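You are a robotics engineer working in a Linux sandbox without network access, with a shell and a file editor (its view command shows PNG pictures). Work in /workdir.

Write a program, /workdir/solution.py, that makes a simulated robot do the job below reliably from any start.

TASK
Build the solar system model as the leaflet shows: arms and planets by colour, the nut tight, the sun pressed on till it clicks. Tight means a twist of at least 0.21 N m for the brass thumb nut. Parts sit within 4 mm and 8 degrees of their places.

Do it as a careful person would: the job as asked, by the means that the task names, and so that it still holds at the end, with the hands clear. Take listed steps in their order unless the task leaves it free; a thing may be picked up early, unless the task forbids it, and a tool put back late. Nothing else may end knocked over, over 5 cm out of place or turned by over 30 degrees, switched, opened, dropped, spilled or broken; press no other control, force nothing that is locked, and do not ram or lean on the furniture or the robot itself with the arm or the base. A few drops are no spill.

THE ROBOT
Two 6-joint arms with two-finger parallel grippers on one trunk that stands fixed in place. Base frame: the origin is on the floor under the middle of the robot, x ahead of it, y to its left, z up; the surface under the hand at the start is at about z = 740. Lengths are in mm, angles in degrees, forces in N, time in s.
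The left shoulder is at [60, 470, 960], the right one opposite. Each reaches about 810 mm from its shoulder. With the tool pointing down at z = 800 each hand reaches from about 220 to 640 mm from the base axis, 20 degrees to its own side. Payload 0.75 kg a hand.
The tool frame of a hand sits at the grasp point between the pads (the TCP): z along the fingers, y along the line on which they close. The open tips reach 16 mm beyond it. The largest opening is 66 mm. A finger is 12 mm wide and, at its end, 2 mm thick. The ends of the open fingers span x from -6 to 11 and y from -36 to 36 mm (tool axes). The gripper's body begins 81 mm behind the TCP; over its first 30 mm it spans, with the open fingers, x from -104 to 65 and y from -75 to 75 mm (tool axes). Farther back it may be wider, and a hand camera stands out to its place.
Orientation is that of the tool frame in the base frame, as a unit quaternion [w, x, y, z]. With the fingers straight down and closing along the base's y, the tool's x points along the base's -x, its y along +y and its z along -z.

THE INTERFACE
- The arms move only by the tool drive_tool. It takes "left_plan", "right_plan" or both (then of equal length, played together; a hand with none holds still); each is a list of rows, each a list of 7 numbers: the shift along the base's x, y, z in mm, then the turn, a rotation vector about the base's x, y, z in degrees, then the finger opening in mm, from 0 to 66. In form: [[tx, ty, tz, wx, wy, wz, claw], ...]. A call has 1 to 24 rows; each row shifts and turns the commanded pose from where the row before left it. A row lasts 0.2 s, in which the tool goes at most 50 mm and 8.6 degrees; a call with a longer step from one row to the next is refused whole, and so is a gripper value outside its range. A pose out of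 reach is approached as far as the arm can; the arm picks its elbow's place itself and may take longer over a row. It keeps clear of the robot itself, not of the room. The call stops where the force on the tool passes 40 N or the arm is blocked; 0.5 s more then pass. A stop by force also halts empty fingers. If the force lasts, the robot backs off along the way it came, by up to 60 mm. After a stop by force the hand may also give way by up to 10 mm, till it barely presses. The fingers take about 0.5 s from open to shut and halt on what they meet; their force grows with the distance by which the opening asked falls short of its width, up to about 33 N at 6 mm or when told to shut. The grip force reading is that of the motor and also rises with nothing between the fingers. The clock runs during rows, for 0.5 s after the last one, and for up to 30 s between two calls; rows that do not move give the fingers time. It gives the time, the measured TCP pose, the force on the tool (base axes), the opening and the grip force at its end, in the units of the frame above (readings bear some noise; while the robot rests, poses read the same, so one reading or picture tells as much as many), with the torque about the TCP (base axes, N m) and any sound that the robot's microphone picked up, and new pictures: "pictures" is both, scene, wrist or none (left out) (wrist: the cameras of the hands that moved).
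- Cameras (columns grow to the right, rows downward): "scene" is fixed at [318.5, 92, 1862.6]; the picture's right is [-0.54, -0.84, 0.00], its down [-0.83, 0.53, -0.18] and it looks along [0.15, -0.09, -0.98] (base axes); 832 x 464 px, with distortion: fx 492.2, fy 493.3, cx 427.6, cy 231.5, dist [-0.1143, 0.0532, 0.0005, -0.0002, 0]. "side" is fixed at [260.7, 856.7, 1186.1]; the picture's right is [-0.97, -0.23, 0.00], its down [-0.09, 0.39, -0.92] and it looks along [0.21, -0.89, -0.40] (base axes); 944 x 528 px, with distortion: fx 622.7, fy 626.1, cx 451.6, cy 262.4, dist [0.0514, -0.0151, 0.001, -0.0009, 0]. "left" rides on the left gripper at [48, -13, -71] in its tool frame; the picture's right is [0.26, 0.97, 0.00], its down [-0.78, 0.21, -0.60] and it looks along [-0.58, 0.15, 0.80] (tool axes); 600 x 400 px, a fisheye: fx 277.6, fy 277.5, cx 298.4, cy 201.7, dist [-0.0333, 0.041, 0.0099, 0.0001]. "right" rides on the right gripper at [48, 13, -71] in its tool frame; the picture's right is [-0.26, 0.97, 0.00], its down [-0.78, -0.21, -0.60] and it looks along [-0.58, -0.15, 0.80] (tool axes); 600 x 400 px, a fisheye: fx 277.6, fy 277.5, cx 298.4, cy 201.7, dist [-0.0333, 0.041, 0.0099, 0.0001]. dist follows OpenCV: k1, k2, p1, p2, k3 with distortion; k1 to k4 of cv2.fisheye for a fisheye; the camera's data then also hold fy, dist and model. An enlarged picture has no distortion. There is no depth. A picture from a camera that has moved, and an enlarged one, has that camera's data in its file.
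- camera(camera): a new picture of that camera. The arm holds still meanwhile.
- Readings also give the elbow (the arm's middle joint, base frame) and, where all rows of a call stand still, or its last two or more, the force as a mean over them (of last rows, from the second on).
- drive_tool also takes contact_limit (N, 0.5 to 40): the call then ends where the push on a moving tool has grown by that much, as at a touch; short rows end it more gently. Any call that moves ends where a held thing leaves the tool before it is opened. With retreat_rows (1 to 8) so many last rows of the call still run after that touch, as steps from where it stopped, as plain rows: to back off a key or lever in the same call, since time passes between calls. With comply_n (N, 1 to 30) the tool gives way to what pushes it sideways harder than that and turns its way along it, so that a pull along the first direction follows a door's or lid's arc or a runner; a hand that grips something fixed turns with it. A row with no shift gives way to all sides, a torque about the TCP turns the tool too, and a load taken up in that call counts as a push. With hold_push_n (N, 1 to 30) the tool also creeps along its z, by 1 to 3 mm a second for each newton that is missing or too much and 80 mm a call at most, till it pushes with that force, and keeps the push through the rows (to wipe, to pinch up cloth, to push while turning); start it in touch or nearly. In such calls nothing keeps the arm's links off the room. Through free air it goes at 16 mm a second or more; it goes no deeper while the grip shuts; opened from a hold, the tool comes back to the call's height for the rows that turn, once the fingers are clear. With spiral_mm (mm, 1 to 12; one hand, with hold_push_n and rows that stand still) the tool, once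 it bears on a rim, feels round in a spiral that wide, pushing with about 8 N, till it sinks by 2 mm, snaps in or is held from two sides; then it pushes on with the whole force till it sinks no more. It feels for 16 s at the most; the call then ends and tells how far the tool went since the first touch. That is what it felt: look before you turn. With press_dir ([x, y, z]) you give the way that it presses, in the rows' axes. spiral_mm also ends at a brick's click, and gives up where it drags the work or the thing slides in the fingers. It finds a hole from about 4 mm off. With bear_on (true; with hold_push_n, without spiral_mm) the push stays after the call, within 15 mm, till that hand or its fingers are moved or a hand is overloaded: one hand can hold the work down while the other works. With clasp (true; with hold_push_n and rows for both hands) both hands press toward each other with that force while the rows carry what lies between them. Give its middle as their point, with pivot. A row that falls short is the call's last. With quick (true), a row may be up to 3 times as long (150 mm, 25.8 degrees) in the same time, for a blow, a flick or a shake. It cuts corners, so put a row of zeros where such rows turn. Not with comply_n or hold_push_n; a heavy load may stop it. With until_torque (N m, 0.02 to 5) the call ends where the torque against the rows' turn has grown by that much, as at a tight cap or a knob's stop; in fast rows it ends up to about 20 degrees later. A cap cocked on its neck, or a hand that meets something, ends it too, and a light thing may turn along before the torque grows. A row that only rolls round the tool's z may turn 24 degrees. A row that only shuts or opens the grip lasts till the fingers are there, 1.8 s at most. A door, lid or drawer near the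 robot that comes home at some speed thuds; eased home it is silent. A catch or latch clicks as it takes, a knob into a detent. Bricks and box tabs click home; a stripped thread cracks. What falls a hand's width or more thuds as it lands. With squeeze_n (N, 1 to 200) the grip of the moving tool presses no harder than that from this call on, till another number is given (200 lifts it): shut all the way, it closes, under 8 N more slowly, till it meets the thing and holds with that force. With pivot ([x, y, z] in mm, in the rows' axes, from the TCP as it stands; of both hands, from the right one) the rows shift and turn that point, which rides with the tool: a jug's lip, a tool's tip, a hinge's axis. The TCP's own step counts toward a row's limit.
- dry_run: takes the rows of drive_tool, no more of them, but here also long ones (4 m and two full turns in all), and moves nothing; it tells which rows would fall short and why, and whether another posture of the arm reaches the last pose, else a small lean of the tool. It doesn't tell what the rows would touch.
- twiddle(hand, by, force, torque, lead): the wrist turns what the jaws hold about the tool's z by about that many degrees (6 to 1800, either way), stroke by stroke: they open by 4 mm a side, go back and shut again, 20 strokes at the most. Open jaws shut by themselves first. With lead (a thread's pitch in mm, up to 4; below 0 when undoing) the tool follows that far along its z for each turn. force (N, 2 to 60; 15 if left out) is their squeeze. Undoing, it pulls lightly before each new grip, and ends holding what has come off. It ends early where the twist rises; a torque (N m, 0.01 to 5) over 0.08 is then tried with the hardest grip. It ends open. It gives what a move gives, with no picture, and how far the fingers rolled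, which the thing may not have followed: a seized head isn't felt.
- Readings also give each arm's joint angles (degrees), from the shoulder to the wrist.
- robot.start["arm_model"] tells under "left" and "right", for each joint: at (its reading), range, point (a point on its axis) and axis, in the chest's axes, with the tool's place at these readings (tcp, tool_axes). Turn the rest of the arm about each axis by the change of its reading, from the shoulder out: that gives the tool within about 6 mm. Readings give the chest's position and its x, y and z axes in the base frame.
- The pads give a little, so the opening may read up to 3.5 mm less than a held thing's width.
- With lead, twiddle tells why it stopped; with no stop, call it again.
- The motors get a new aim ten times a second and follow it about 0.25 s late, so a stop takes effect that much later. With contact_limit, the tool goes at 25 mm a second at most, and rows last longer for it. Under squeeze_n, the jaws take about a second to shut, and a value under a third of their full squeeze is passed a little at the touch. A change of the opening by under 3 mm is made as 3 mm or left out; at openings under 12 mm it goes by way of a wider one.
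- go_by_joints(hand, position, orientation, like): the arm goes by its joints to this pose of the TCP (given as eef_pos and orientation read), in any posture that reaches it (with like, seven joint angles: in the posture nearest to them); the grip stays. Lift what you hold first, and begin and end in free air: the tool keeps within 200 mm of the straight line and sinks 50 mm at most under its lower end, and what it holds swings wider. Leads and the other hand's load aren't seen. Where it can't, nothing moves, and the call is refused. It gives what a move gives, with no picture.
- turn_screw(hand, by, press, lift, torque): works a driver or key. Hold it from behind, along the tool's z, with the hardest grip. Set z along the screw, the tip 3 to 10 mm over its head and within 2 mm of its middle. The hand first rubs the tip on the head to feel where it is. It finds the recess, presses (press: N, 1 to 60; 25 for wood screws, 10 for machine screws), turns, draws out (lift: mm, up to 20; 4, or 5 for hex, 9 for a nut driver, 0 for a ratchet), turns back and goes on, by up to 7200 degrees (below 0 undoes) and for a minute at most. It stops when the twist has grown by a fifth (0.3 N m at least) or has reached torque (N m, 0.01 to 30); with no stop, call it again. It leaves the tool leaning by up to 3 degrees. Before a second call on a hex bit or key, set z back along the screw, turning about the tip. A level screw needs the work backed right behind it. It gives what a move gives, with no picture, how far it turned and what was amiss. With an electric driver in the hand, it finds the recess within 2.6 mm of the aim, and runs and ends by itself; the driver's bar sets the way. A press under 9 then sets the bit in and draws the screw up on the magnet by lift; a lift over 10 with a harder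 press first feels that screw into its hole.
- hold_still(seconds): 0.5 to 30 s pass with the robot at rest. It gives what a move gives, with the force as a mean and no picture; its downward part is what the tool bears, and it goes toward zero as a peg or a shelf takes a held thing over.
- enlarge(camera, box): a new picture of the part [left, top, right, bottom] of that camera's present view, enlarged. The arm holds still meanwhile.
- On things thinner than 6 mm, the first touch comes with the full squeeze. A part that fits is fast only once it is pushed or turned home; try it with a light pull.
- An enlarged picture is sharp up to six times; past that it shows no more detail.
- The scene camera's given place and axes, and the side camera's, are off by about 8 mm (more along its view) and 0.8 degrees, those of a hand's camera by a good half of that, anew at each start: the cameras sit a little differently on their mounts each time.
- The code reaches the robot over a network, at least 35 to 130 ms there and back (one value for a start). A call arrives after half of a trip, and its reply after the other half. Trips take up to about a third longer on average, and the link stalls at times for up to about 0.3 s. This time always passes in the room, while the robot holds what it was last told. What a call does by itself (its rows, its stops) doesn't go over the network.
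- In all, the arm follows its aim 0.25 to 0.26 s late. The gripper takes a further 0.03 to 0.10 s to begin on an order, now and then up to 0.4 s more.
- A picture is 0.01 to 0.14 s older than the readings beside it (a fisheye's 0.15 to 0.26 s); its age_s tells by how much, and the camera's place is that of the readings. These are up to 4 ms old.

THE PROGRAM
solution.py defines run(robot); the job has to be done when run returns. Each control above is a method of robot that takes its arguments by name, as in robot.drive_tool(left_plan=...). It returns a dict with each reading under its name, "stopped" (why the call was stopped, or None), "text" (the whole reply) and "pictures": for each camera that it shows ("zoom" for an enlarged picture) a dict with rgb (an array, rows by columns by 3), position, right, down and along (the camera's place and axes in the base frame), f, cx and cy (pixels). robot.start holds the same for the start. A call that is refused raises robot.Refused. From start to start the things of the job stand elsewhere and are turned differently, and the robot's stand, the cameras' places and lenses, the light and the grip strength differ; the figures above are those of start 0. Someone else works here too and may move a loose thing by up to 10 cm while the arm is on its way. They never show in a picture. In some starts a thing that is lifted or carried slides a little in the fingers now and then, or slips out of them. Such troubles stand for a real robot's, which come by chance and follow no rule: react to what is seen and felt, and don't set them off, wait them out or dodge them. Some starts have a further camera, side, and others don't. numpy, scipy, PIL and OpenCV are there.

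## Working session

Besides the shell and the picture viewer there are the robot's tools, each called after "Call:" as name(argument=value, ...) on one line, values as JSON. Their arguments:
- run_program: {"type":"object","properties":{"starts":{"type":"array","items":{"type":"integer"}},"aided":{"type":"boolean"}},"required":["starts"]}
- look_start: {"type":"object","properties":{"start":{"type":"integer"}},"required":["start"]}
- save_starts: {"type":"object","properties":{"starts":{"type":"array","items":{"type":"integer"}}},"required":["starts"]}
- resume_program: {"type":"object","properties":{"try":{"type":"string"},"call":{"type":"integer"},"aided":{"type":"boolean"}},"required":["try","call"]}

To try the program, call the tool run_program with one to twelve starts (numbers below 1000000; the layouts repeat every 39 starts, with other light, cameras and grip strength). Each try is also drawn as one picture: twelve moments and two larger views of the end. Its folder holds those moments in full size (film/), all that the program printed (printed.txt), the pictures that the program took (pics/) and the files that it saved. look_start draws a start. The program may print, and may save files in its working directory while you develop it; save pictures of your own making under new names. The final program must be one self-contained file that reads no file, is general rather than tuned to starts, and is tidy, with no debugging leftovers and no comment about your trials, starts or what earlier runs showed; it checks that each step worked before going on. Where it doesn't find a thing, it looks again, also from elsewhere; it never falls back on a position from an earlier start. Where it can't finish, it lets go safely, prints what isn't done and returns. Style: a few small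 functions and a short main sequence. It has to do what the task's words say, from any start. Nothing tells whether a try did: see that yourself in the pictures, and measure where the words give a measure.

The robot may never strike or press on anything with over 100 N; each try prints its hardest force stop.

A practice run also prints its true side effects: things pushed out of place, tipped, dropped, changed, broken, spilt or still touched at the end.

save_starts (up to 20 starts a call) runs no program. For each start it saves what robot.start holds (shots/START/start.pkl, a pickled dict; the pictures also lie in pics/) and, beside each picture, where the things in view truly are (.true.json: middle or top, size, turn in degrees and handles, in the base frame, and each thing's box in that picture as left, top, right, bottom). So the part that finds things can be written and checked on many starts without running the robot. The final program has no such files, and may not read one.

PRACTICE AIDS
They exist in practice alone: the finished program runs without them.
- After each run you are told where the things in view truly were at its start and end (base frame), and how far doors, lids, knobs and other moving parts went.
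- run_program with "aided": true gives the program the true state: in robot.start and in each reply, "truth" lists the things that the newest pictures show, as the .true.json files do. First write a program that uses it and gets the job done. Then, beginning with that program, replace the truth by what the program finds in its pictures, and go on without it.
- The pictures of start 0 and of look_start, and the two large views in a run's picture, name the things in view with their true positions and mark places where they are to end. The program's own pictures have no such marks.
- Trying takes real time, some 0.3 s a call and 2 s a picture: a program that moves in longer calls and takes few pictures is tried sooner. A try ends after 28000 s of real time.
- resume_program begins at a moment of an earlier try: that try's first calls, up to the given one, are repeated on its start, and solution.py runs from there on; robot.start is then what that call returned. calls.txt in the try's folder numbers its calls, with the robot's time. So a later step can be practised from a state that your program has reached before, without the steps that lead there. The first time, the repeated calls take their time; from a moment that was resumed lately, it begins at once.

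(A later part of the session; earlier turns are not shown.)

```bash
cd /workdir && cat src/f_hand.py src/g_bench.py 
```

```text
# ---------------------------------------------------------------- the hands
OPEN = 66.
STILL = np.zeros(6)
MOUNT = {hand: pose([48, 12.8 * s, -70.9], axes([-.58, -.155 * s, .8], [-.259 * s, .966, 0])) for hand, s in SIDE.items()}
FLAW_SPREAD = np.array([[20, 20, 3, .4, .4, 4], [1.5, 1.5, 1.5, .3, 3, .3], [1.5, 1.5, 1.5, .3, 3, .3], [1.5, 1.5, 1.5, .3, .3, 4],
                        [.7, .7, .7, .2, 4, .2], [.5, .5, .3, .2, .2, 4], [8, 8, 8, .6, .6, .6]]).ravel()
BAND = np.array([.23, .8, .36, .17, .38, .18])  # degrees by which friction lets each joint trail its aim
TREMOR = np.array([.05, .15, .2, .12, .22, .15])  # degrees by which each joint misses when it moves
STIFFNESS = np.array([43, 265, 227, 10.4, 37, 10.4])  # N m per radian
SUBSETS = np.array([[i >> j & 1 for j in range(6)] for i in range(1, 64)], bool)
FINGER = np.array([(-73, -25, 19, 5, 28), (-48, -33, 27, 4, 28), (16, -2.5, 8, 0, 2)])  # z, x from and to, y from and to


def finger_points(levels, across):
    """Points round the outline of one shut finger at each level along it."""
    ends = [[np.interp(z, FINGER[:, 0], column) for column in FINGER.T] for z in levels]
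    return np.array([(x, y, z) for z, x0, x1, y0, y1 in ends for x in np.linspace(x0, x1, across) for y in (y0, y1)])


def body_solids(side):
    """The gripper's rail, its housing, the camera, the bracket opposite and the wrist."""
    return [box([-22, -75, -98], [24, 75, -73], 'black'), box([-42, -22, -135], [30, 22, -87], 'black'),
            box([24, 13 * side - 11, -94], [63, 13 * side + 11, -72], 'black'), box([-104, -23, -138], [-42, 23, -96], 'black'),
            box([-40, -40, -225], [40, 40, -135], 'black')]


def lattice(solid):
    """Points about 14 mm apart on the faces of a box."""
    grid = np.stack(np.meshgrid(*[np.linspace(-1, 1, int(h / 7) + 2) for h in solid.half]), -1).reshape(-1, 3)
    return at(solid.T, grid[np.abs(grid).max(1) == 1] * solid.half)


class Trouble(Exception):
    """A step did not work as it should."""


class Hopeless(Exception):
    """The job cannot be finished."""


class Hand:
    """One arm with its gripper and camera. Poses are true ones: the readings corrected by the flaws found in calibration."""

    def __init__(self, bench, name):
        self.bench, self.name, self.side = bench, name, SIDE[name]
        self.opening, self.held, self.cast, self.sightings = OPEN, None, np.zeros(2), []
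        self.body, self.slack = body_solids(self.side), np.zeros(6)
        self.fingers = [Hull(finger_points(FINGER[:, 0], 2) * [1, s, 1], 'black') for s in (-1, 1)]
        finger, body = finger_points(24 - np.geomspace(8, 97, 14), 5), np.vstack([lattice(s) for s in self.body])
        self.points = np.vstack([finger, finger * [1, -1, 1], body])
        self.travel = np.repeat([.5 * Y, -.5 * Y, 0 * Y], [len(finger), len(finger), len(body)], 0)
        self.radii = np.r_[np.tile(.04 * (16 - finger[:, 2]), 2), np.full(len(body), 5.), np.full(12, 45.)]
        self.set_flaws(np.zeros(42))

    def set_flaws(self, flaws):
        self.flaws = flaws
        *self.joint_flaws, camera = (pose(f[:3], rot(f[3:])) for f in flaws.reshape(7, 6))
        self.mount = MOUNT[self.name] @ camera
        self.zeros = flaws[[5, 10, 16, 23, 28, 35]] * [self.side, 1, 1, self.side, 1, self.side]

    @property
    def other(self):
        return next(hand for hand in self.bench.hands if hand is not self)

    def reads(self, what):
        return self.bench.readings[self.name + '_' + what]

    def joints(self):
        return np.delete(self.reads('joint angles'), 2)

    def told(self):
        return pose(self.reads('eef_pos'), Rotation.from_quat(np.roll(self.reads('orientation'), -1)).as_matrix())

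    def true_at(self, q):
        return links(self.name, q, self.joint_flaws)[-1]

    def error_at(self, q):
        return self.true_at(q) @ inv(forward(self.name, q))

    @property
    def T(self):
        return self.error_at(self.joints()) @ self.told()

    def solve(self, T):
        """The joint readings at which the tool is at these poses."""
        return inverse(self.name, pose(-self.flaws[:3]) @ T) - self.zeros

    def bones(self, T, q):
        """The shoulder, the elbow and the wrist."""
        swing, lift = self.side * (q[0] + self.zeros[0]), np.radians(q[1] + self.zeros[1] + ELBOW_SET)
        top = shoulder(self.name) + self.flaws[:3]
        return top, top + UPPER * (np.sin(lift) * heading(swing) + np.cos(lift) * Z), at(T, -HAND * Z)

    def skin(self, T, q, opening):
        """Points and radii of balls that cover the gripper and the arm."""
        top, elbow, wrist = self.bones(T, q)
        arm = [np.linspace(top, elbow, 7)[2:], np.linspace(elbow, wrist, 8)[1:]]
        return np.vstack([at(T, self.points + opening * self.travel), *arm]), self.radii

    def gripper(self, T, opening):
        fingers = [finger.moved(T @ pose(s * opening / 2 * Y)) for finger, s in zip(self.fingers, (-1, 1))]
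        return fingers + placed(self.body, T)

    def solids(self, T=None, opening=None):
        """The gripper and the arm as solids, at a tool pose or where they are now."""
        T, opening = (self.T, self.reads('finger_gap')) if T is None else (T, opening)
        bones = self.bones(T, self.solve(T))
        return self.gripper(T, opening) + [box([-38, -38, -20], [38, 38, norm(b - a)], 'black', pose(a, axes(b - a, Z + .01 * X)))
                                           for a, b in zip(bones, bones[1:])]

    def drive(self, steps, **options):
        rows = [[*map(float, step), float(self.opening)] for step in steps]
        for i in range(0, len(rows), 24):
            reply = self.bench.call('drive_tool', **{self.name + '_plan': rows[i:i + 24]}, **options)
            if reply['stopped']:
                self.slack = np.zeros(6)
                break
        self.check_grip()
        return reply

    def roll(self, degrees, rate, rest=0, **options):
        """Turns the tool about its own axis, clockwise as seen from the wrist, by so many degrees a row."""
        n = int(abs(degrees) / rate) + 1
        self.slack = np.zeros(6)
        return self.drive([np.r_[0, 0, 0, self.told()[:3, 2] * degrees / n]] * n + [STILL] * rest, **options)

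    def twist(self):
        """The torque with which the tool turns clockwise."""
        return -self.told()[:3, 2] @ self.reads('ft_torque')

    def check_grip(self):
        part = self.held
        if part and self.reads('finger_gap') < part.grasp.width * .65 - 1.5:
            self.held = None
            part.put(pose((TABLE + 20 - part.centre[2]) * Z) @ part.T)
            raise Trouble(f'the {part.name} slipped out of the {self.name} hand')

    def set_opening(self, opening, **options):
        self.opening = float(np.clip(opening, 0, OPEN))
        self.drive([STILL] * 3, **options)

    def swing(self, stations, mm=40., rest=0, **options):
        """Moves the aim through these joint readings one after the other, by at most so many mm a row.
        Each joint's friction band is taken up first, so that all joints set off together."""
        start = q = self.joints()
        way, slack = [q], self.slack
        for goal in stations:
            fine = [forward(self.name, x) for x in np.linspace(q, goal, 7)]
            moves = np.array([gap_between(a, b) for a, b in zip(fine, fine[1:])])
            n = int(6 * max(np.linalg.norm(moves[:, :3], axis=1).max() / mm, np.linalg.norm(moves[:, 3:], axis=1).max() / 7.3)) + 1
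            way, q = way + list(np.linspace(q, goal, n + 1)[1:]), goal
        trails = BAND * np.sign(np.diff(way, axis=0).round(4))
        aims = [start, start + trails[0] - slack, *(way[1:] + trails - slack)]
        aims = aims[:2] + [x for a, b in zip(aims[1:], aims[2:]) for x in np.linspace(a, b, 2 + self.too_far(a, b))[1:]]
        tools = [forward(self.name, aim) for aim in aims]
        reply = self.drive([gap_between(a, b) for a, b in zip(tools, tools[1:])] + [STILL] * rest, **options)
        if not reply['stopped']:
            self.slack = np.clip(trails[-1] + (q - self.joints()) * (np.abs(q - start).max() < 6), -BAND, BAND)
        return reply

    def too_far(self, a, b):
        step = gap_between(forward(self.name, a), forward(self.name, b))
        return norm(step[:3]) > 49 or norm(step[3:]) > 8.5

    def jacobian(self, point):
        """How a point that rides with the tool shifts, and how the tool turns, for a degree of each joint."""
        frames = np.array(links(self.name, self.joints(), self.joint_flaws)[:6])
        spins = np.einsum('nij,nj->ni', frames[:, :3, :3], [self.side * Z, Y, Y, self.side * Z, Y, self.side * Z])
        return np.vstack([np.radians(np.cross(spins, point - frames[:, :3, 3])).T, spins.T])

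    def miss(self, T, point=12 * Z):
        """How far a point of the tool is from where it is with the tool at T, and how far the tool is turned from there."""
        return gap_between(self.T @ pose(point), T @ pose(point))

    def along(self, way, **options):
        """Moves the tool through true poses."""
        stations = self.solve(np.array([self.T, *way]))
        spare = np.minimum(stations - Q_LOW, Q_HIGH - stations)
        if (spare[-1] < np.minimum(spare[0], 0) - 3).any():
            raise Trouble(f'a place is out of the {self.name} hand\'s reach')
        return self.swing(stations[1:] - stations[0] + self.joints(), **options)

    def line_to(self, T, within=2., tries=3, point=12 * Z, weights=(1, 1, 1, .7, .7, .7), **options):
        """Goes straight to T, then corrects what is left with those joints whose move gains more than their tremor loses.
        Returns the weighted miss."""
        for _ in range(tries):
            miss = self.miss(T, point)
            if norm(miss * weights) < within:
                break
            if norm(miss[:3]) > 8 or norm(miss[3:]) > 4:
                step, n = gap_between(self.T, T), int(norm(miss) / 25) + 1
                self.along([nudge(self.T, step * (i + 1) / n) for i in range(n)], **options)
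            else:
                J = np.array(weights)[:, None] * self.jacobian(at(self.T, point))
                moves = [subset * np.linalg.lstsq(J * subset, miss * weights, rcond=None)[0] for subset in SUBSETS]
                best = min(moves, key=lambda move: norm(J @ move - miss * weights) ** 2 + norm(J * TREMOR * (move != 0)) ** 2)
                self.swing([self.joints() + best], **options)
        return norm(self.miss(T, point) * weights)

    def lean(self, force, point=12 * Z, **options):
        """Adds to the aim what makes the soft joints press with this force at a point of the tool."""
        torques = np.degrees(self.jacobian(at(self.T, point))[:3]).T @ force / 1000
        return self.swing([self.joints() + np.degrees(torques / STIFFNESS)], **options)

    def push(self, force, seconds, **options):
        """Goes straight down until it presses with this force."""
        here, below = (forward(self.name, q)[:3, 3] for q in self.solve(np.array([self.T, pose(-15 * Z) @ self.T])))
        self.drive([STILL] * int(5 * seconds), hold_push_n=force, press_dir=unit(below - here).tolist(), **options)
        self.slack = np.zeros(6)

    def picture(self, target, radius):
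        """An enlarged view of what lies within a radius of a point."""
        p = at(inv(self.T @ self.mount), target)
        middle = np.clip(np.array([298, 201]) + 277 * np.radians(angle(p, Z)) * unit(p[:2]), 0, [599, 399])
        half = max(277 * np.arctan(radius / norm(p)), 34)
        frame = np.clip([middle - half, middle + half], 0, [599, 399]).astype(int)
        view = View(self.bench.call('enlarge', camera=self.name, box=frame.ravel().tolist())['pictures']['zoom'], self.cast)
        view.joints = self.joints()
        view.T, view.hiders = self.camera_at(view), self.solids()[:2] + self.other.solids()
        return view

    def camera_at(self, view):
        return self.error_at(view.joints) @ view.told @ inv(MOUNT[self.name]) @ self.mount

    def find_flaws(self):
        """Finds the flaws of the joints and of the camera's mount that explain all sightings of the base."""
        def misfit(flaws):
            self.set_flaws(flaws)
            return np.concatenate([weight @ gap_between(T, self.camera_at(view) @ seen)
                                   for view, seen, T, weight in self.sightings] + [flaws / FLAW_SPREAD])
        flaws = self.flaws
        for i in range(4):
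            r = misfit(flaws)
            if i < 2:
                J = np.array([(misfit(flaws + d) - r) / .01 for d in .01 * np.eye(42)]).T
            w = 1 / (1 + (r / 3) ** 2 * (i > 0))
            flaws = flaws - np.linalg.solve((J.T * w) @ J, (J.T * w) @ r)
        return np.linalg.norm(misfit(flaws)[:-42].reshape(-1, 6), axis=1)


def facing(yaw, lean=0., way=0.):
    """Tool axes with the fingers down and the camera toward the bearing yaw; the hand leans toward the bearing way."""
    return rot(lean * heading(way + 90)) @ axes(-Z, heading(yaw))


def random_axes(n, lean):
    """Random tool axes with the fingers within so many degrees of straight down."""
    tilts = Rotation.from_rotvec(lean * RANDOM.random((n, 1)) ** .6 * unit(RANDOM.normal(size=(n, 3)) * [1, 1, 0]), degrees=True)
    return tilts.as_matrix() @ axes(-Z, RANDOM.normal(size=(n, 3)))


# ---------------------------------------------------------------- the robot at its table
CLUTTER = TABLE + 75  # whatever lies loose on the table or the boards stays below this level


class Bench:
    """The robot with its two hands, and all that is known of the parts on the table."""

    def __init__(self, robot):
        self.robot, self.readings = robot, robot.start
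        self.hands = [Hand(self, name) for name in SIDE]
        self.parts = make_parts()
        self.base, self.site, self.edge, self.space = self.parts['base'], None, 210., None
        self.snags, self.clicks = [], 0

    def call(self, control, **arguments):
        try:
            reply = getattr(self.robot, control)(**arguments)
        except self.robot.Refused as refusal:
            raise Trouble(f'the robot refused a move: {refusal}')
        if 'left_eef_pos' in reply:
            self.readings = reply
        self.clicks += any('heard' in line and ('click' in line or 'snap' in line) for line in reply['text'].splitlines())
        return reply

    def free_hand(self, point):
        """The empty hand that is best placed for a point."""
        return min((hand for hand in self.hands if not hand.held), key=lambda hand: norm(shoulder(hand.name) - point))

    def solids(self, *but):
        return [s for part in self.parts.values() if part not in but and part.local is not None for s in placed(part.solids, part.T)]

    def loose(self):
        return [part for part in self.parts.values() if part.on and not part.carrier and part.local is not None]

    def model(self):
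        """The base and the parts that are seated on it."""
        return [part for part in self.parts.values() if part.seated]

    def fitted(self):
        """The solids of the seated parts, in the base's frame."""
        return [s for part in self.model()[1:] for s in placed(part.solids, inv(self.base.T) @ part.T)]

    def walls(self):
        """The robot's own stand, and the back of the table, where the leaflet leans."""
        return [box([-300, -700, 0], [155, 700, 840], 'black'),
                box([0, -700, -50], [300, 700, 280], 'unknown', pose([self.edge + 430, 0, TABLE], rot(30 * Y)))]

    def room(self, hand, more=()):
        """All that a hand has to keep clear of on its way."""
        clutter = box([self.edge, -700, 0], [1000, 700, CLUTTER], 'unknown')
        return Room(self.solids(hand.held) + self.walls() + hand.other.solids() + [clutter, *more])

    def on_table(self, places):
        return (places[:, 0] > self.edge - 30) & (places[:, 0] < self.edge + 450) & (np.abs(places[:, 1]) < 640)
```

```bash
cd /workdir && cat src/h_plan.py src/i_look.py
```

```text
# ---------------------------------------------------------------- planning ways
MARGIN = 22.


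def clearance(hand, room, T, q, far=MARGIN):
    """How far the hand, with what it holds, keeps from the room's solids at a tool pose."""
    points, radii = hand.skin(T, q, hand.held.grasp.width if hand.held else hand.opening)
    if hand.held:
        points, radii = np.vstack([points, at(T @ hand.held.local, hand.held.skin)]), np.r_[radii, np.ones(len(hand.held.skin))]
    return room.clearance(points, radii, far)


def way_is_free(hand, room, stations, ends):
    """Whether a way through joint readings keeps the margin, which may shrink toward the clearances at its two ends."""
    way = [stations[0]]
    for a, b in zip(stations, stations[1:]):
        way += list(np.linspace(a, b, int(np.abs(b - a) @ [10, 10, 8, 3, 3, 2] / 35) + 2)[1:])
    for i in RANDOM.permutation(len(way)):
        needed = min(MARGIN, *(end - 2 + np.abs(way[i] - way[k]) @ [1.5, 1.5, 1, .3, .3, .2] for end, k in zip(ends, (0, -1))))
        if clearance(hand, room, hand.true_at(way[i]), way[i]) < needed:
            return False
    return True


def find_way(hand, goal):
    """The shortest of many ways that back off, cross over and come in to the goal's joint readings, if any is free."""
    room, start = hand.bench.room(hand), hand.joints()
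    ends, legs = [clearance(hand, room, hand.true_at(q), q) for q in (start, goal)], []
    for q in (start, goal):
        backs = [hand.solve(hand.true_at(q) @ pose(-back * Z)) for back in (50, 110)]
        legs.append([q - [0, lift, 0, 0, 0, 0] for lift in (0, 3, 7, 12, 20)] + [back for back in backs if strain(back) < np.inf])
    ways = [[start, a, b, goal] for a in legs[0] for b in legs[1]]
    for way in ways * 3:
        via = (way[1] + way[2]) / 2 + RANDOM.normal(0, 1, 6) * [14, 10, 20, 15, 15, 30] + [0, -12, 12, 0, 0, 0]
        ways += [[*way[:2], via, *way[2:]]] * bool(np.isfinite(strain(via)))
    ways.sort(key=lambda way: np.linalg.norm(np.diff(way, axis=0) * [1, 1, 1, .4, .4, .3], axis=1).sum())
    return next((way[1:] for way in ways if way_is_free(hand, room, way, ends)), None)


def travel(hand, T, rest=0):
    """Takes the hand to about the pose T by a free way; the other hand is parked where it bars all ways."""
    way = find_way(hand, hand.solve(T))
    if way is None and not hand.other.held:
        park(hand.other)
        way = find_way(hand, hand.solve(T))
    if way is None or hand.swing(way, rest=rest)['stopped']:
        raise Trouble(f'the {hand.name} hand has no free way')


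def park(hand):
    """Takes a hand out of the other's way and out of the view from above."""
    goal = hand.solve(pose([230, -480 * hand.side, 1060], facing(180 - 20 * hand.side)))
    if np.abs(goal - hand.joints()).max() > 5:
        way = find_way(hand, goal)
        if way is None or hand.swing(way)['stopped']:
            raise Trouble(f'the {hand.name} hand cannot get out of the way')


def vantage(hand, points, hiders, wish, span=(170, 280), margin=MARGIN, avoid=(), n=2500):
    """A tool pose from which the hand's camera sees the points. wish gives the cost of lines of sight and postures."""
    target, room = points.mean(0), hand.bench.room(hand, avoid)
    R, distance = random_axes(n, 75), RANDOM.uniform(*span, (n, 1))
    off_axis = RANDOM.uniform(np.clip(np.linalg.norm(points - target, axis=1).max() / distance, .28, .7), .8)
    sights = np.einsum('nij,nj->ni', R, np.cos(off_axis) * Z - np.sin(off_axis) * unit(hand.mount[:3, 3] * [1, 1, 0]))
    eyes = target - distance * sights
    tools = poses(eyes - R @ hand.mount[:3, 3], R)
    q = hand.solve(tools)
    costs = strain(q) + wish(sights, q) + distance[:, 0] / 150 + np.abs(q - hand.joints()).max(1) / 250
    best, least = None, np.inf
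    for i in np.argsort(costs)[:500]:
        if costs[i] < least and clearance(hand, room, tools[i], q[i], margin) >= margin:
            depth = cast(hiders + hand.gripper(tools[i], hand.opening)[:2], eyes[i], unit(points - eyes[i]))[1]
            cost = costs[i] + 4 * np.mean(depth < np.linalg.norm(points - eyes[i], axis=1))
            best, least = (tools[i], cost) if cost < least else (best, least)
    if best is None:
        raise Trouble(f'the {hand.name} hand finds no place to look from')
    return best


# ---------------------------------------------------------------- planning grasps
Grasp = namedtuple('Grasp', 'G point width cost')  # the tool's pose in the part's frame, and the point between the pads
Hold = namedtuple('Hold', 'cost hand grasp T opening')  # a grasp that works with the part at pose T
PASSING = 2.  # the cost of passing a part from hand to hand


def grasps(hand, part, more=False):
    """Random grasps at the part's handles in which the fingers touch it nowhere else."""
    own = Room(part.solids)
    for i in range(700 * (more or not part.grasps)):
        handle = part.handles[i % len(part.handles)]
        point, depth = handle.start + RANDOM.random() * (handle.end - handle.start), RANDOM.uniform(*handle.depths)
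        y = unit(RANDOM.normal(size=3) * handle.closing)
        R = axes(np.cross(y, np.cross(RANDOM.normal(0, handle.lean, 3) - Z, y)), y) @ rot(-90 * Z)
        G = pose(point - R @ [.17 * depth * (part.kind != 'nut') + .3, 0, depth], R)
        if own.clearance(at(G, hand.points + (handle.width + 3) * hand.travel), hand.radii[:len(hand.points)], 3) > .9:
            part.grasps.append(Grasp(G, point, handle.width, handle.cost + (depth - handle.depths[0]) / 6))
    return part.grasps


def holds(hand, choices, places, extra, room, plays, floor):
    """For each grasp, the hold at the best of the part's places at which the hand gets to it and away again.
    extra is the cost of each place, plays are the gaps beside the part to try, floor gives the fingers' lowest level."""
    tools = places[None] @ np.array([grasp.G for grasp in choices])[:, None]
    q = hand.solve(tools)
    costs = strain(q) + strain(hand.solve(pose(80 * Z) @ tools)) + strain(hand.solve(tools @ pose(-90 * Z)))
    costs = costs / 3 + extra + (angle(tools[..., :3, 2], -Z) / 45) ** 2
    found = []
    for grasp, cost, tool, joints in zip(choices, costs, tools, q):
        best = Hold(np.inf, hand, grasp, None, None)
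        for k, play in [(k, play) for k in np.argsort(cost + RANDOM.random(len(cost)) / 4)[:3] for play in plays]:
            opening, tight = min(grasp.width + 2 * play, OPEN), .12 * (plays[0] - play)
            if cost[k] + tight < best.cost - .2:
                points, radii = hand.skin(tool[k], joints[k], opening)
                spare = (points[:, 2] - 2 * np.minimum(radii, 10)).min() - floor(grasp)
                gap = min(room.clearance(points - back * tool[k][:3, 2], radii, 8) for back in (0, 15, 40)) if spare > .3 else 0
                total = cost[k] + tight + 3 / max(gap, .1) + .5 / (max(spare, 0) + .5) + grasp.cost
                best = Hold(total, hand, grasp, places[k], opening) if gap > .8 and total < best.cost else best
        found.append(best)
    return found


def pick_holds(hand, part, choices):
    """The holds by which a hand can take a part from where it rests. An arm may be gripped a little askew."""
    skin, bench = at(part.T, part.skin), hand.bench
    skews = np.array([0, -12, 12, -24, 24] if part.kind == 'arm' else [0])
    places = np.array([part.T @ pose(part.middle) @ turn(skew * X) @ pose(-part.middle) for skew in skews])

    def floor(grasp):
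        return skin[np.linalg.norm((skin - at(part.T, grasp.point))[:, :2], axis=1) < 8 + grasp.width / 2, 2].min() - .5

    return holds(hand, choices, places, np.abs(skews) / 8, Room(bench.solids(part) + bench.walls() + bench.snags), (9, 5), floor)


def seat_holds(hand, part, choices, short=0.):
    """The holds by which a hand can bring a part to its seat, or so much short of it, and let go of it there."""
    places = np.array([part.goal @ pose(short * Z, rot(way * Z)) for way in ([0] if part.kind == 'arm' else range(0, 360, 15))])
    room = Room(hand.bench.solids(part) + hand.bench.walls())
    found = holds(hand, choices, places, 0., room, (5, 3), lambda grasp: TABLE + 12)
    return [hold._replace(cost=hold.cost + (norm(hold.grasp.point[:2]) / 22) ** 2) for hold in found]


def hands_apart(a, b):
    """How far two grippers at the same part keep from each other, also while either comes or goes."""
    gaps = []
    for mover, holder in ((a, b), (b, a)):
        room, hand = Room(holder.hand.gripper(holder.grasp.G, holder.grasp.width)), mover.hand
        points = hand.points + min(mover.grasp.width + 12, OPEN) * hand.travel
        for back in (0, 25):
            gaps.append(room.clearance(at(mover.grasp.G, points - back * Z), hand.radii[:len(points)], 10))
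            if gaps[-1] < 3:
                return gaps[-1]
    return min(gaps)


def meeting(give, take, n=6000):
    """A pose of the part in the air at which both hands can hold it, or None."""
    bench, R = give.hand.bench, random_axes(n, 70)
    tools = poses(RANDOM.uniform([bench.edge + 70, -150, 880], [bench.edge + 260, 150, 960], (n, 3)), R)
    places, costs = tools @ inv(give.grasp.G), (tools[:, 2, 3] - 880) / 100
    for hold in (give, take):
        for back in (0, 60):
            costs = costs + strain(hold.hand.solve(places @ hold.grasp.G @ pose(-back * Z))) / 2
        costs = costs + (angle((places @ hold.grasp.G)[:, :3, 2], -Z) / 60) ** 4
    fixed = bench.solids(*(hand.held for hand in bench.hands)) + bench.walls()
    for i in np.argsort(costs)[:40]:
        if costs[i] < 5 and all(clear_of(hold, places[i], Room(fixed), MARGIN + 3) for hold in (give, take)) and \
                clear_of(take, places[i], Room(give.hand.solids(tools[i], give.grasp.width)[-3:]), 15):
            return places[i]


def clear_of(hold, T, room, margin):
    tool = T @ hold.grasp.G
    return room.clearance(*hold.hand.skin(tool, hold.hand.solve(tool), hold.opening), margin) >= margin


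def best_pair(gives, takes, limit):
    """The cheapest two holds, below a cost, by which one hand can pass the part to the other."""
    gives, takes = ([hold for hold in found if hold.cost < limit] for found in (gives, takes))
    pairs = sorted(((a.cost + b.cost, a, b) for a in gives for b in takes), key=lambda pair: pair[0])
    best = (limit, None, None)
    for cost, a, b in [pairs[int(i)] for i in np.unique(np.geomspace(1, len(pairs) + .5, 4000).astype(int)) - 1] if pairs else []:
        if cost < best[0] - .8:
            gap = hands_apart(a, b)
            if gap >= 3 and cost + 8 / gap < best[0] - .1 and meeting(a, b) is not None:
                best = (cost + 8 / gap, a, b)
    return best


def plan(bench, part):
    """The hold by which to pick a part up so that it can be seated, by the same hand or after passing it to the other."""
    picks, seats, known = {hand: [] for hand in bench.hands}, {hand: [] for hand in bench.hands}, 0
    for good_enough in (7, 9, 11, 13, 16, 20, 40):
        choices = grasps(bench.hands[0], part, known > 0)[known:]
        known += len(choices)
        for hand in bench.hands:
            picks[hand] += pick_holds(hand, part, choices)
            seats[hand] += seat_holds(hand, part, choices)
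        best = min(((a.cost + b.cost - a.grasp.cost, a, b) for hand in bench.hands for a, b in zip(picks[hand], seats[hand])),
                   key=lambda way: way[0])
        for hand in bench.hands:
            cost, a, b = best_pair(picks[hand], seats[hand.other], min(best[0] - PASSING, 30))
            best = (cost + PASSING, a, b) if a else best
        if best[0] < good_enough:
            note('PLAN', part.name, known, best[0], *map(brief, best[1:]))
            return best[1]
    raise Trouble(f'no hand can bring the {part.name} to its place')


def present_hold(hand):
    part = hand.held
    return Hold(0., hand, part.grasp._replace(G=inv(part.local)), part.T, part.grasp.width + 12)


def onward(hand):
    """The hold by which to seat the held part: the present grasp, or one of the other hand."""
    part, now = hand.held, present_hold(hand)
    best = min((seat_holds(hand, part, [now.grasp], short)[0] for short in (0, 5)), key=lambda hold: hold.cost)
    best = best_pair([now], seat_holds(hand.other, part, grasps(hand.other, part)), min(best.cost - 2 * PASSING, 30))[2] or best
    if best.cost == np.inf:
        raise Trouble(f'the {part.name} cannot be seated as it is held')
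    note('ONWARD', brief(best))
    return best


# ---------------------------------------------------------------- looking
def table_edge(view):
    """How far ahead the table begins: where the picture changes most from the floor's colour to a brighter one."""
    x, y = np.meshgrid(np.arange(170., 400), np.arange(-450., 450, 15))
    pixels = view.pixels(np.stack([x, y, 0 * x + TABLE], -1))
    blue = np.log(sample(view.rgb, pixels)[..., 2] + 6)
    rise = (blue[:, 8:] - blue[:, :-8]) * BELIEF[PAINT['floor'], view.cell(pixels[:, :-8])] * view.inside(pixels[:, 8:])
    return x[0, 4:-4][rise.mean(0).argmax()]


def free_space(view, edge):
    """Places on the table, each with its distance from the two boards and from the table's rim."""
    places = np.stack(np.meshgrid(edge + np.arange(-5., 440, 10), np.arange(-750., 750, 10), [TABLE]), -1)[:, :, 0]
    pixels = view.pixels(places)
    table, wood = (BELIEF[PAINT[paint], view.cell(pixels)] * view.inside(pixels) for paint in ('table', 'wood'))
    free = np.zeros(table.shape, np.uint8)
    for shown, value in ((table > .5, 1), (wood > np.maximum(table, .5), 0)):
        patches = cv2.findContours(shown.view(np.uint8), cv2.RETR_EXTERNAL, cv2.CHAIN_APPROX_SIMPLE)[0]
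        large = [patch for patch in patches if cv2.contourArea(patch) > 150]
        for patch in [np.vstack(large)] if value else large:
            cv2.fillConvexPoly(free, cv2.convexHull(patch), value)
    free[:, [0, -1]] = free[[0, -1]] = 0
    return places.reshape(-1, 3), 10 * cv2.distanceTransform(free, cv2.DIST_L2, 5).ravel() - 5


def overview(bench):
    """Parks both hands and joins enlarged views from above into one sharp picture of the table, at a pixel to the mm."""
    for hand in bench.hands:
        park(hand)
    whole = View(bench.call('camera', camera='scene')['pictures']['scene'])
    bench.edge, eye = table_edge(whole), whole.T[:3, 3]
    y, x = np.meshgrid(np.arange(640., -640, -1), bench.edge + np.arange(470., -40, -1))
    points = np.stack([x, y, 0 * x + TABLE], -1)
    rgb, tiles = np.zeros(points.shape, np.float32), np.clip(whole.pixels(points) // (whole.size / 3), 0, 2) @ [1, 3]
    for tile in np.unique(tiles):
        frame = np.clip((np.array([[-.03], [1.03]]) + [tile % 3, tile // 3]) * whole.size / 3, 0, whole.size - 1).astype(int)
        zoom = bench.call('enlarge', camera='scene', box=frame.ravel().tolist())['pictures']['zoom']
        rgb[tiles == tile] = sample(zoom['rgb'], View(zoom).pixels(points[tiles == tile]))
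    view = View(dict(rgb=rgb, position=eye, along=-Z, right=-Y, f=eye[2] - TABLE, cx=y[0, 0] - eye[1], cy=x[0, 0] - eye[0]))
    keep(view)
    return [view]


def sweep(bench):
    """Wide views of all the table with the hands' cameras."""
    views = []
    for y, x in ((400, 110), (400, 300), (130, 300), (130, 110), (-130, 110), (-130, 300), (-400, 300), (-400, 110)):
        place = np.array([bench.edge + x, y, TABLE])
        hand, points = bench.free_hand(place), place + 120 * np.array([X, Y, -X, -Y])
        travel(hand, vantage(hand, points, hand.other.solids(), lambda sights, q: (angle(sights, -Z) / 30) ** 2, (280, 400)), rest=3)
        views.append(hand.picture(place, 190))
    return views


def pick_out(bench, parts, views):
    """Notes where each of the parts shows best in views of the table; a place counts for less
    where another part accounts for what is seen, or where a closer look has failed before."""
    def worth(view, part, match):
        eye, points = view.T[:3, 3], at(match.T, part.core)
        covered = np.mean(cast(bench.solids(), eye, unit(points - eye))[0] >= 0)
        return match.score * (1 - .8 * covered) * .3 ** sum(norm(miss - at(match.T, part.middle)) < 25 for miss in part.misses)

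    model, found = [s for part in bench.model() for s in placed(part.solids, part.T)], []
    for part in parts:
        part.put(None)
        found += [(view, part, match) for view in views for match in find([view], part, bench.on_table, model, 4)]
    while found:
        view, part, match = best = max(found, key=lambda sighting: worth(*sighting))
        note('picked out', part.name, worth(*best), match.score, at(match.T, part.middle), int(angle(match.T[:3, 2], Z)))
        part.put(match.T)
        found = [sighting for sighting in found if sighting[1] is not part]


def upright(T):
    return pose([*T[:2, 3], TABLE], rot(bearing(T[:3, 0]) * Z))


def find_base(view, base, fitted=()):
    """The base's pose from one view of all of it, and the share of its outline that is seen; fitted are the solids on it."""
    navy = np.argwhere(BELIEF[PAINT['navy']][view.cells[::3, ::3]] > .5)[:, ::-1] * 3
    places = view.on_level(navy, TABLE + 18)
    if len(places) < 50:
        return None, 0.
    middles = RANDOM.choice(places, 1500) + 62 * unit(RANDOM.normal(size=(1500, 3)) * [1, 1, 0])
    middle = middles[(np.abs(cdist(middles, RANDOM.choice(places, 1500)) - 63) < 16).sum(1).argmax()]
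    guesses = upright(pose(middle)) @ base.spins
    T = fit([view], base.solids[:2], guesses[0], spread([8, 8, .1], .1), (), reaches([view], guesses[0], 10))[0]
    guesses = upright(T) @ base.spins
    T = guesses[glance([view], base, guesses).argmax()]
    T, _, share, _ = fit([view], base.solids, T, spread([3, 3, .1], [.1, .1, 4]), placed(fitted, T), reaches([view], T, 4))
    return upright(T), share


def sight_base(view, base, reach):
    """The base's pose as a view shows it, its covariance and the share of its outline seen."""
    return fit([view], base.solids, slide(view, base.solids, base.T, (), reach)[0], spread(10, 4), (), (14, 10, 7, 4, 3))[:3]


def base_from_above(bench):
    """Notes the base's pose as the overview shows it, and returns the overview."""
    views = overview(bench)
    T, share = find_base(views[0], bench.base, bench.fitted())
    note('base from above', share, None if T is None else (T[:3, 3], bearing(T[:3, 0])))
    if share < .3:
        raise Trouble('the base is not to be seen from above')
    bench.base.put(T)
    return views


def calibrate(hand):
    """Looks at the base in many postures, and finds the arm's flaws from where it shows."""
    base, hand.sightings, failures = hand.bench.base, [], 0
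    hand.set_flaws(np.zeros(42))
    while len(hand.sightings) < 12:
        known = np.array([sighting[0].joints for sighting in hand.sightings] or [hand.joints() + 90])
        rough = len(hand.sightings) < 2

        def wish(sights, q):
            return 2 * (angle(sights, -Z) > 58) - cdist(q * [4, 3, 2, 1, 1, .6], known * [4, 3, 2, 1, 1, .6]).min(1) / 25

        travel(hand, vantage(hand, at(base.T, base.core), [], wish, (190, 380), 90 if rough else 45), rest=3)
        view = hand.picture(at(base.T, 30 * Z), 135 if rough else 100)
        T, covariance, share = sight_base(view, base, 60 if rough else 20)
        note('calibrate', hand.name, share, gap_between(base.T, T))
        failures = 0 if share > .45 else failures + 1
        if failures == 3:
            raise Trouble(f'the {hand.name} camera does not make out the base')
        if not failures:
            hand.cast = view.cast
            hand.sightings.append((view, inv(view.T) @ T, base.T, np.linalg.inv(np.linalg.cholesky(covariance + spread(.2, .08)))))
            misfits = hand.find_flaws()
    note('misfits', misfits)
    hand.sightings = []


def sameness(sights, points, views):
    """The cost of lines of sight to the points that are like those of earlier views."""
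    return sum(2.5 * np.exp(-(angle(sights, points.mean(0) - view.T[:3, 3]) / 40) ** 2) for view in views)


def look(hand, part, earlier=(), span=(170, 280)):
    """A view of a part from a side that differs from those of the earlier views."""
    bench, T, hand.opening = hand.bench, part.T, OPEN
    points = at(T, part.core)

    def wish(sights, q):
        along = np.abs(sights @ T[:3, 0]) if part.kind == 'arm' else 0
        return ((angle(sights, -Z) - 42) / 22) ** 2 + along + sameness(sights, points, earlier)

    travel(hand, vantage(hand, points, bench.solids(part) + hand.other.solids(), wish, span), rest=3)
    return hand.picture(at(T, part.middle), part.size + 22)


def locate_base(bench):
    """Makes out the base's pose afresh with a free hand's camera; if need be it is first looked for from above."""
    base, views = bench.base, []
    for count in range(6):
        if count == 3:
            base_from_above(bench)
        views.append(look(bench.free_hand(base.centre), base, views, (220, 330)))
        T, share = find_base(views[-1], base, bench.fitted())
        note('locate base', share, None if T is None else gap_between(base.T, T))
        if share > .5 - .03 * count:
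            return base.put(T)
    raise Trouble('the base is not to be seen')


def look_closely(bench, part):
    """Notes a loose part's pose as close views show it, and returns these; none if it is not where it is thought to be."""
    hand, hiders, centre, views = bench.free_hand(part.centre), bench.solids(part), part.centre, []
    for count in range(1, 5):
        views = views[-2:] + [look(hand, part, views)]
        if count > 1:
            found = find(views, part, lambda places: np.linalg.norm(places - centre, axis=1) < part.size + 60, hiders)
            found.append(track(views, part, part.T, about_middle(part, part.T, 3, 5), hiders))
            T, score, plain = aim_stem(views, part, max(found, key=lambda match: match.score), hiders)
            note('locate', part.name, count, score, at(T, part.middle), int(angle(T[:3, 2], Z)), norm(at(T, part.middle) - part.centre))
            if score > .15:
                part.put(T)
            if score > .5 - .08 * count and (plain or count == 4):
                return views
            if score < .04 * count - .03:
                break
    part.misses.append(centre)


def locate(bench, part):
    """Finds a loose part, where it was or else anywhere on the table. Returns close views that show it."""
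    for search in (None, overview, overview, sweep, overview, sweep):
        if search:
            pick_out(bench, [part], search(bench))
        if part.local is not None and (views := look_closely(bench, part)):
            part.misses = []
            return views
    raise Hopeless(f'the {part.name} is nowhere to be seen')


def look_over(bench, parts):
    """Looks at the model from above; those of the parts that do not show in their places count as loose again."""
    view, base = overview(bench)[0], bench.base
    view.slack = 4
    views = fit([view], base.solids, base.T, spread(.1, [.1, .1, 1]), placed(bench.fitted(), base.T))[3]
    for part in parts:
        note('look over', part.name, overlap(views, part, part.T, bench.solids(part)))
        if overlap(views, part, part.T, bench.solids(part)) < .3:
            part.put(part.T)
```

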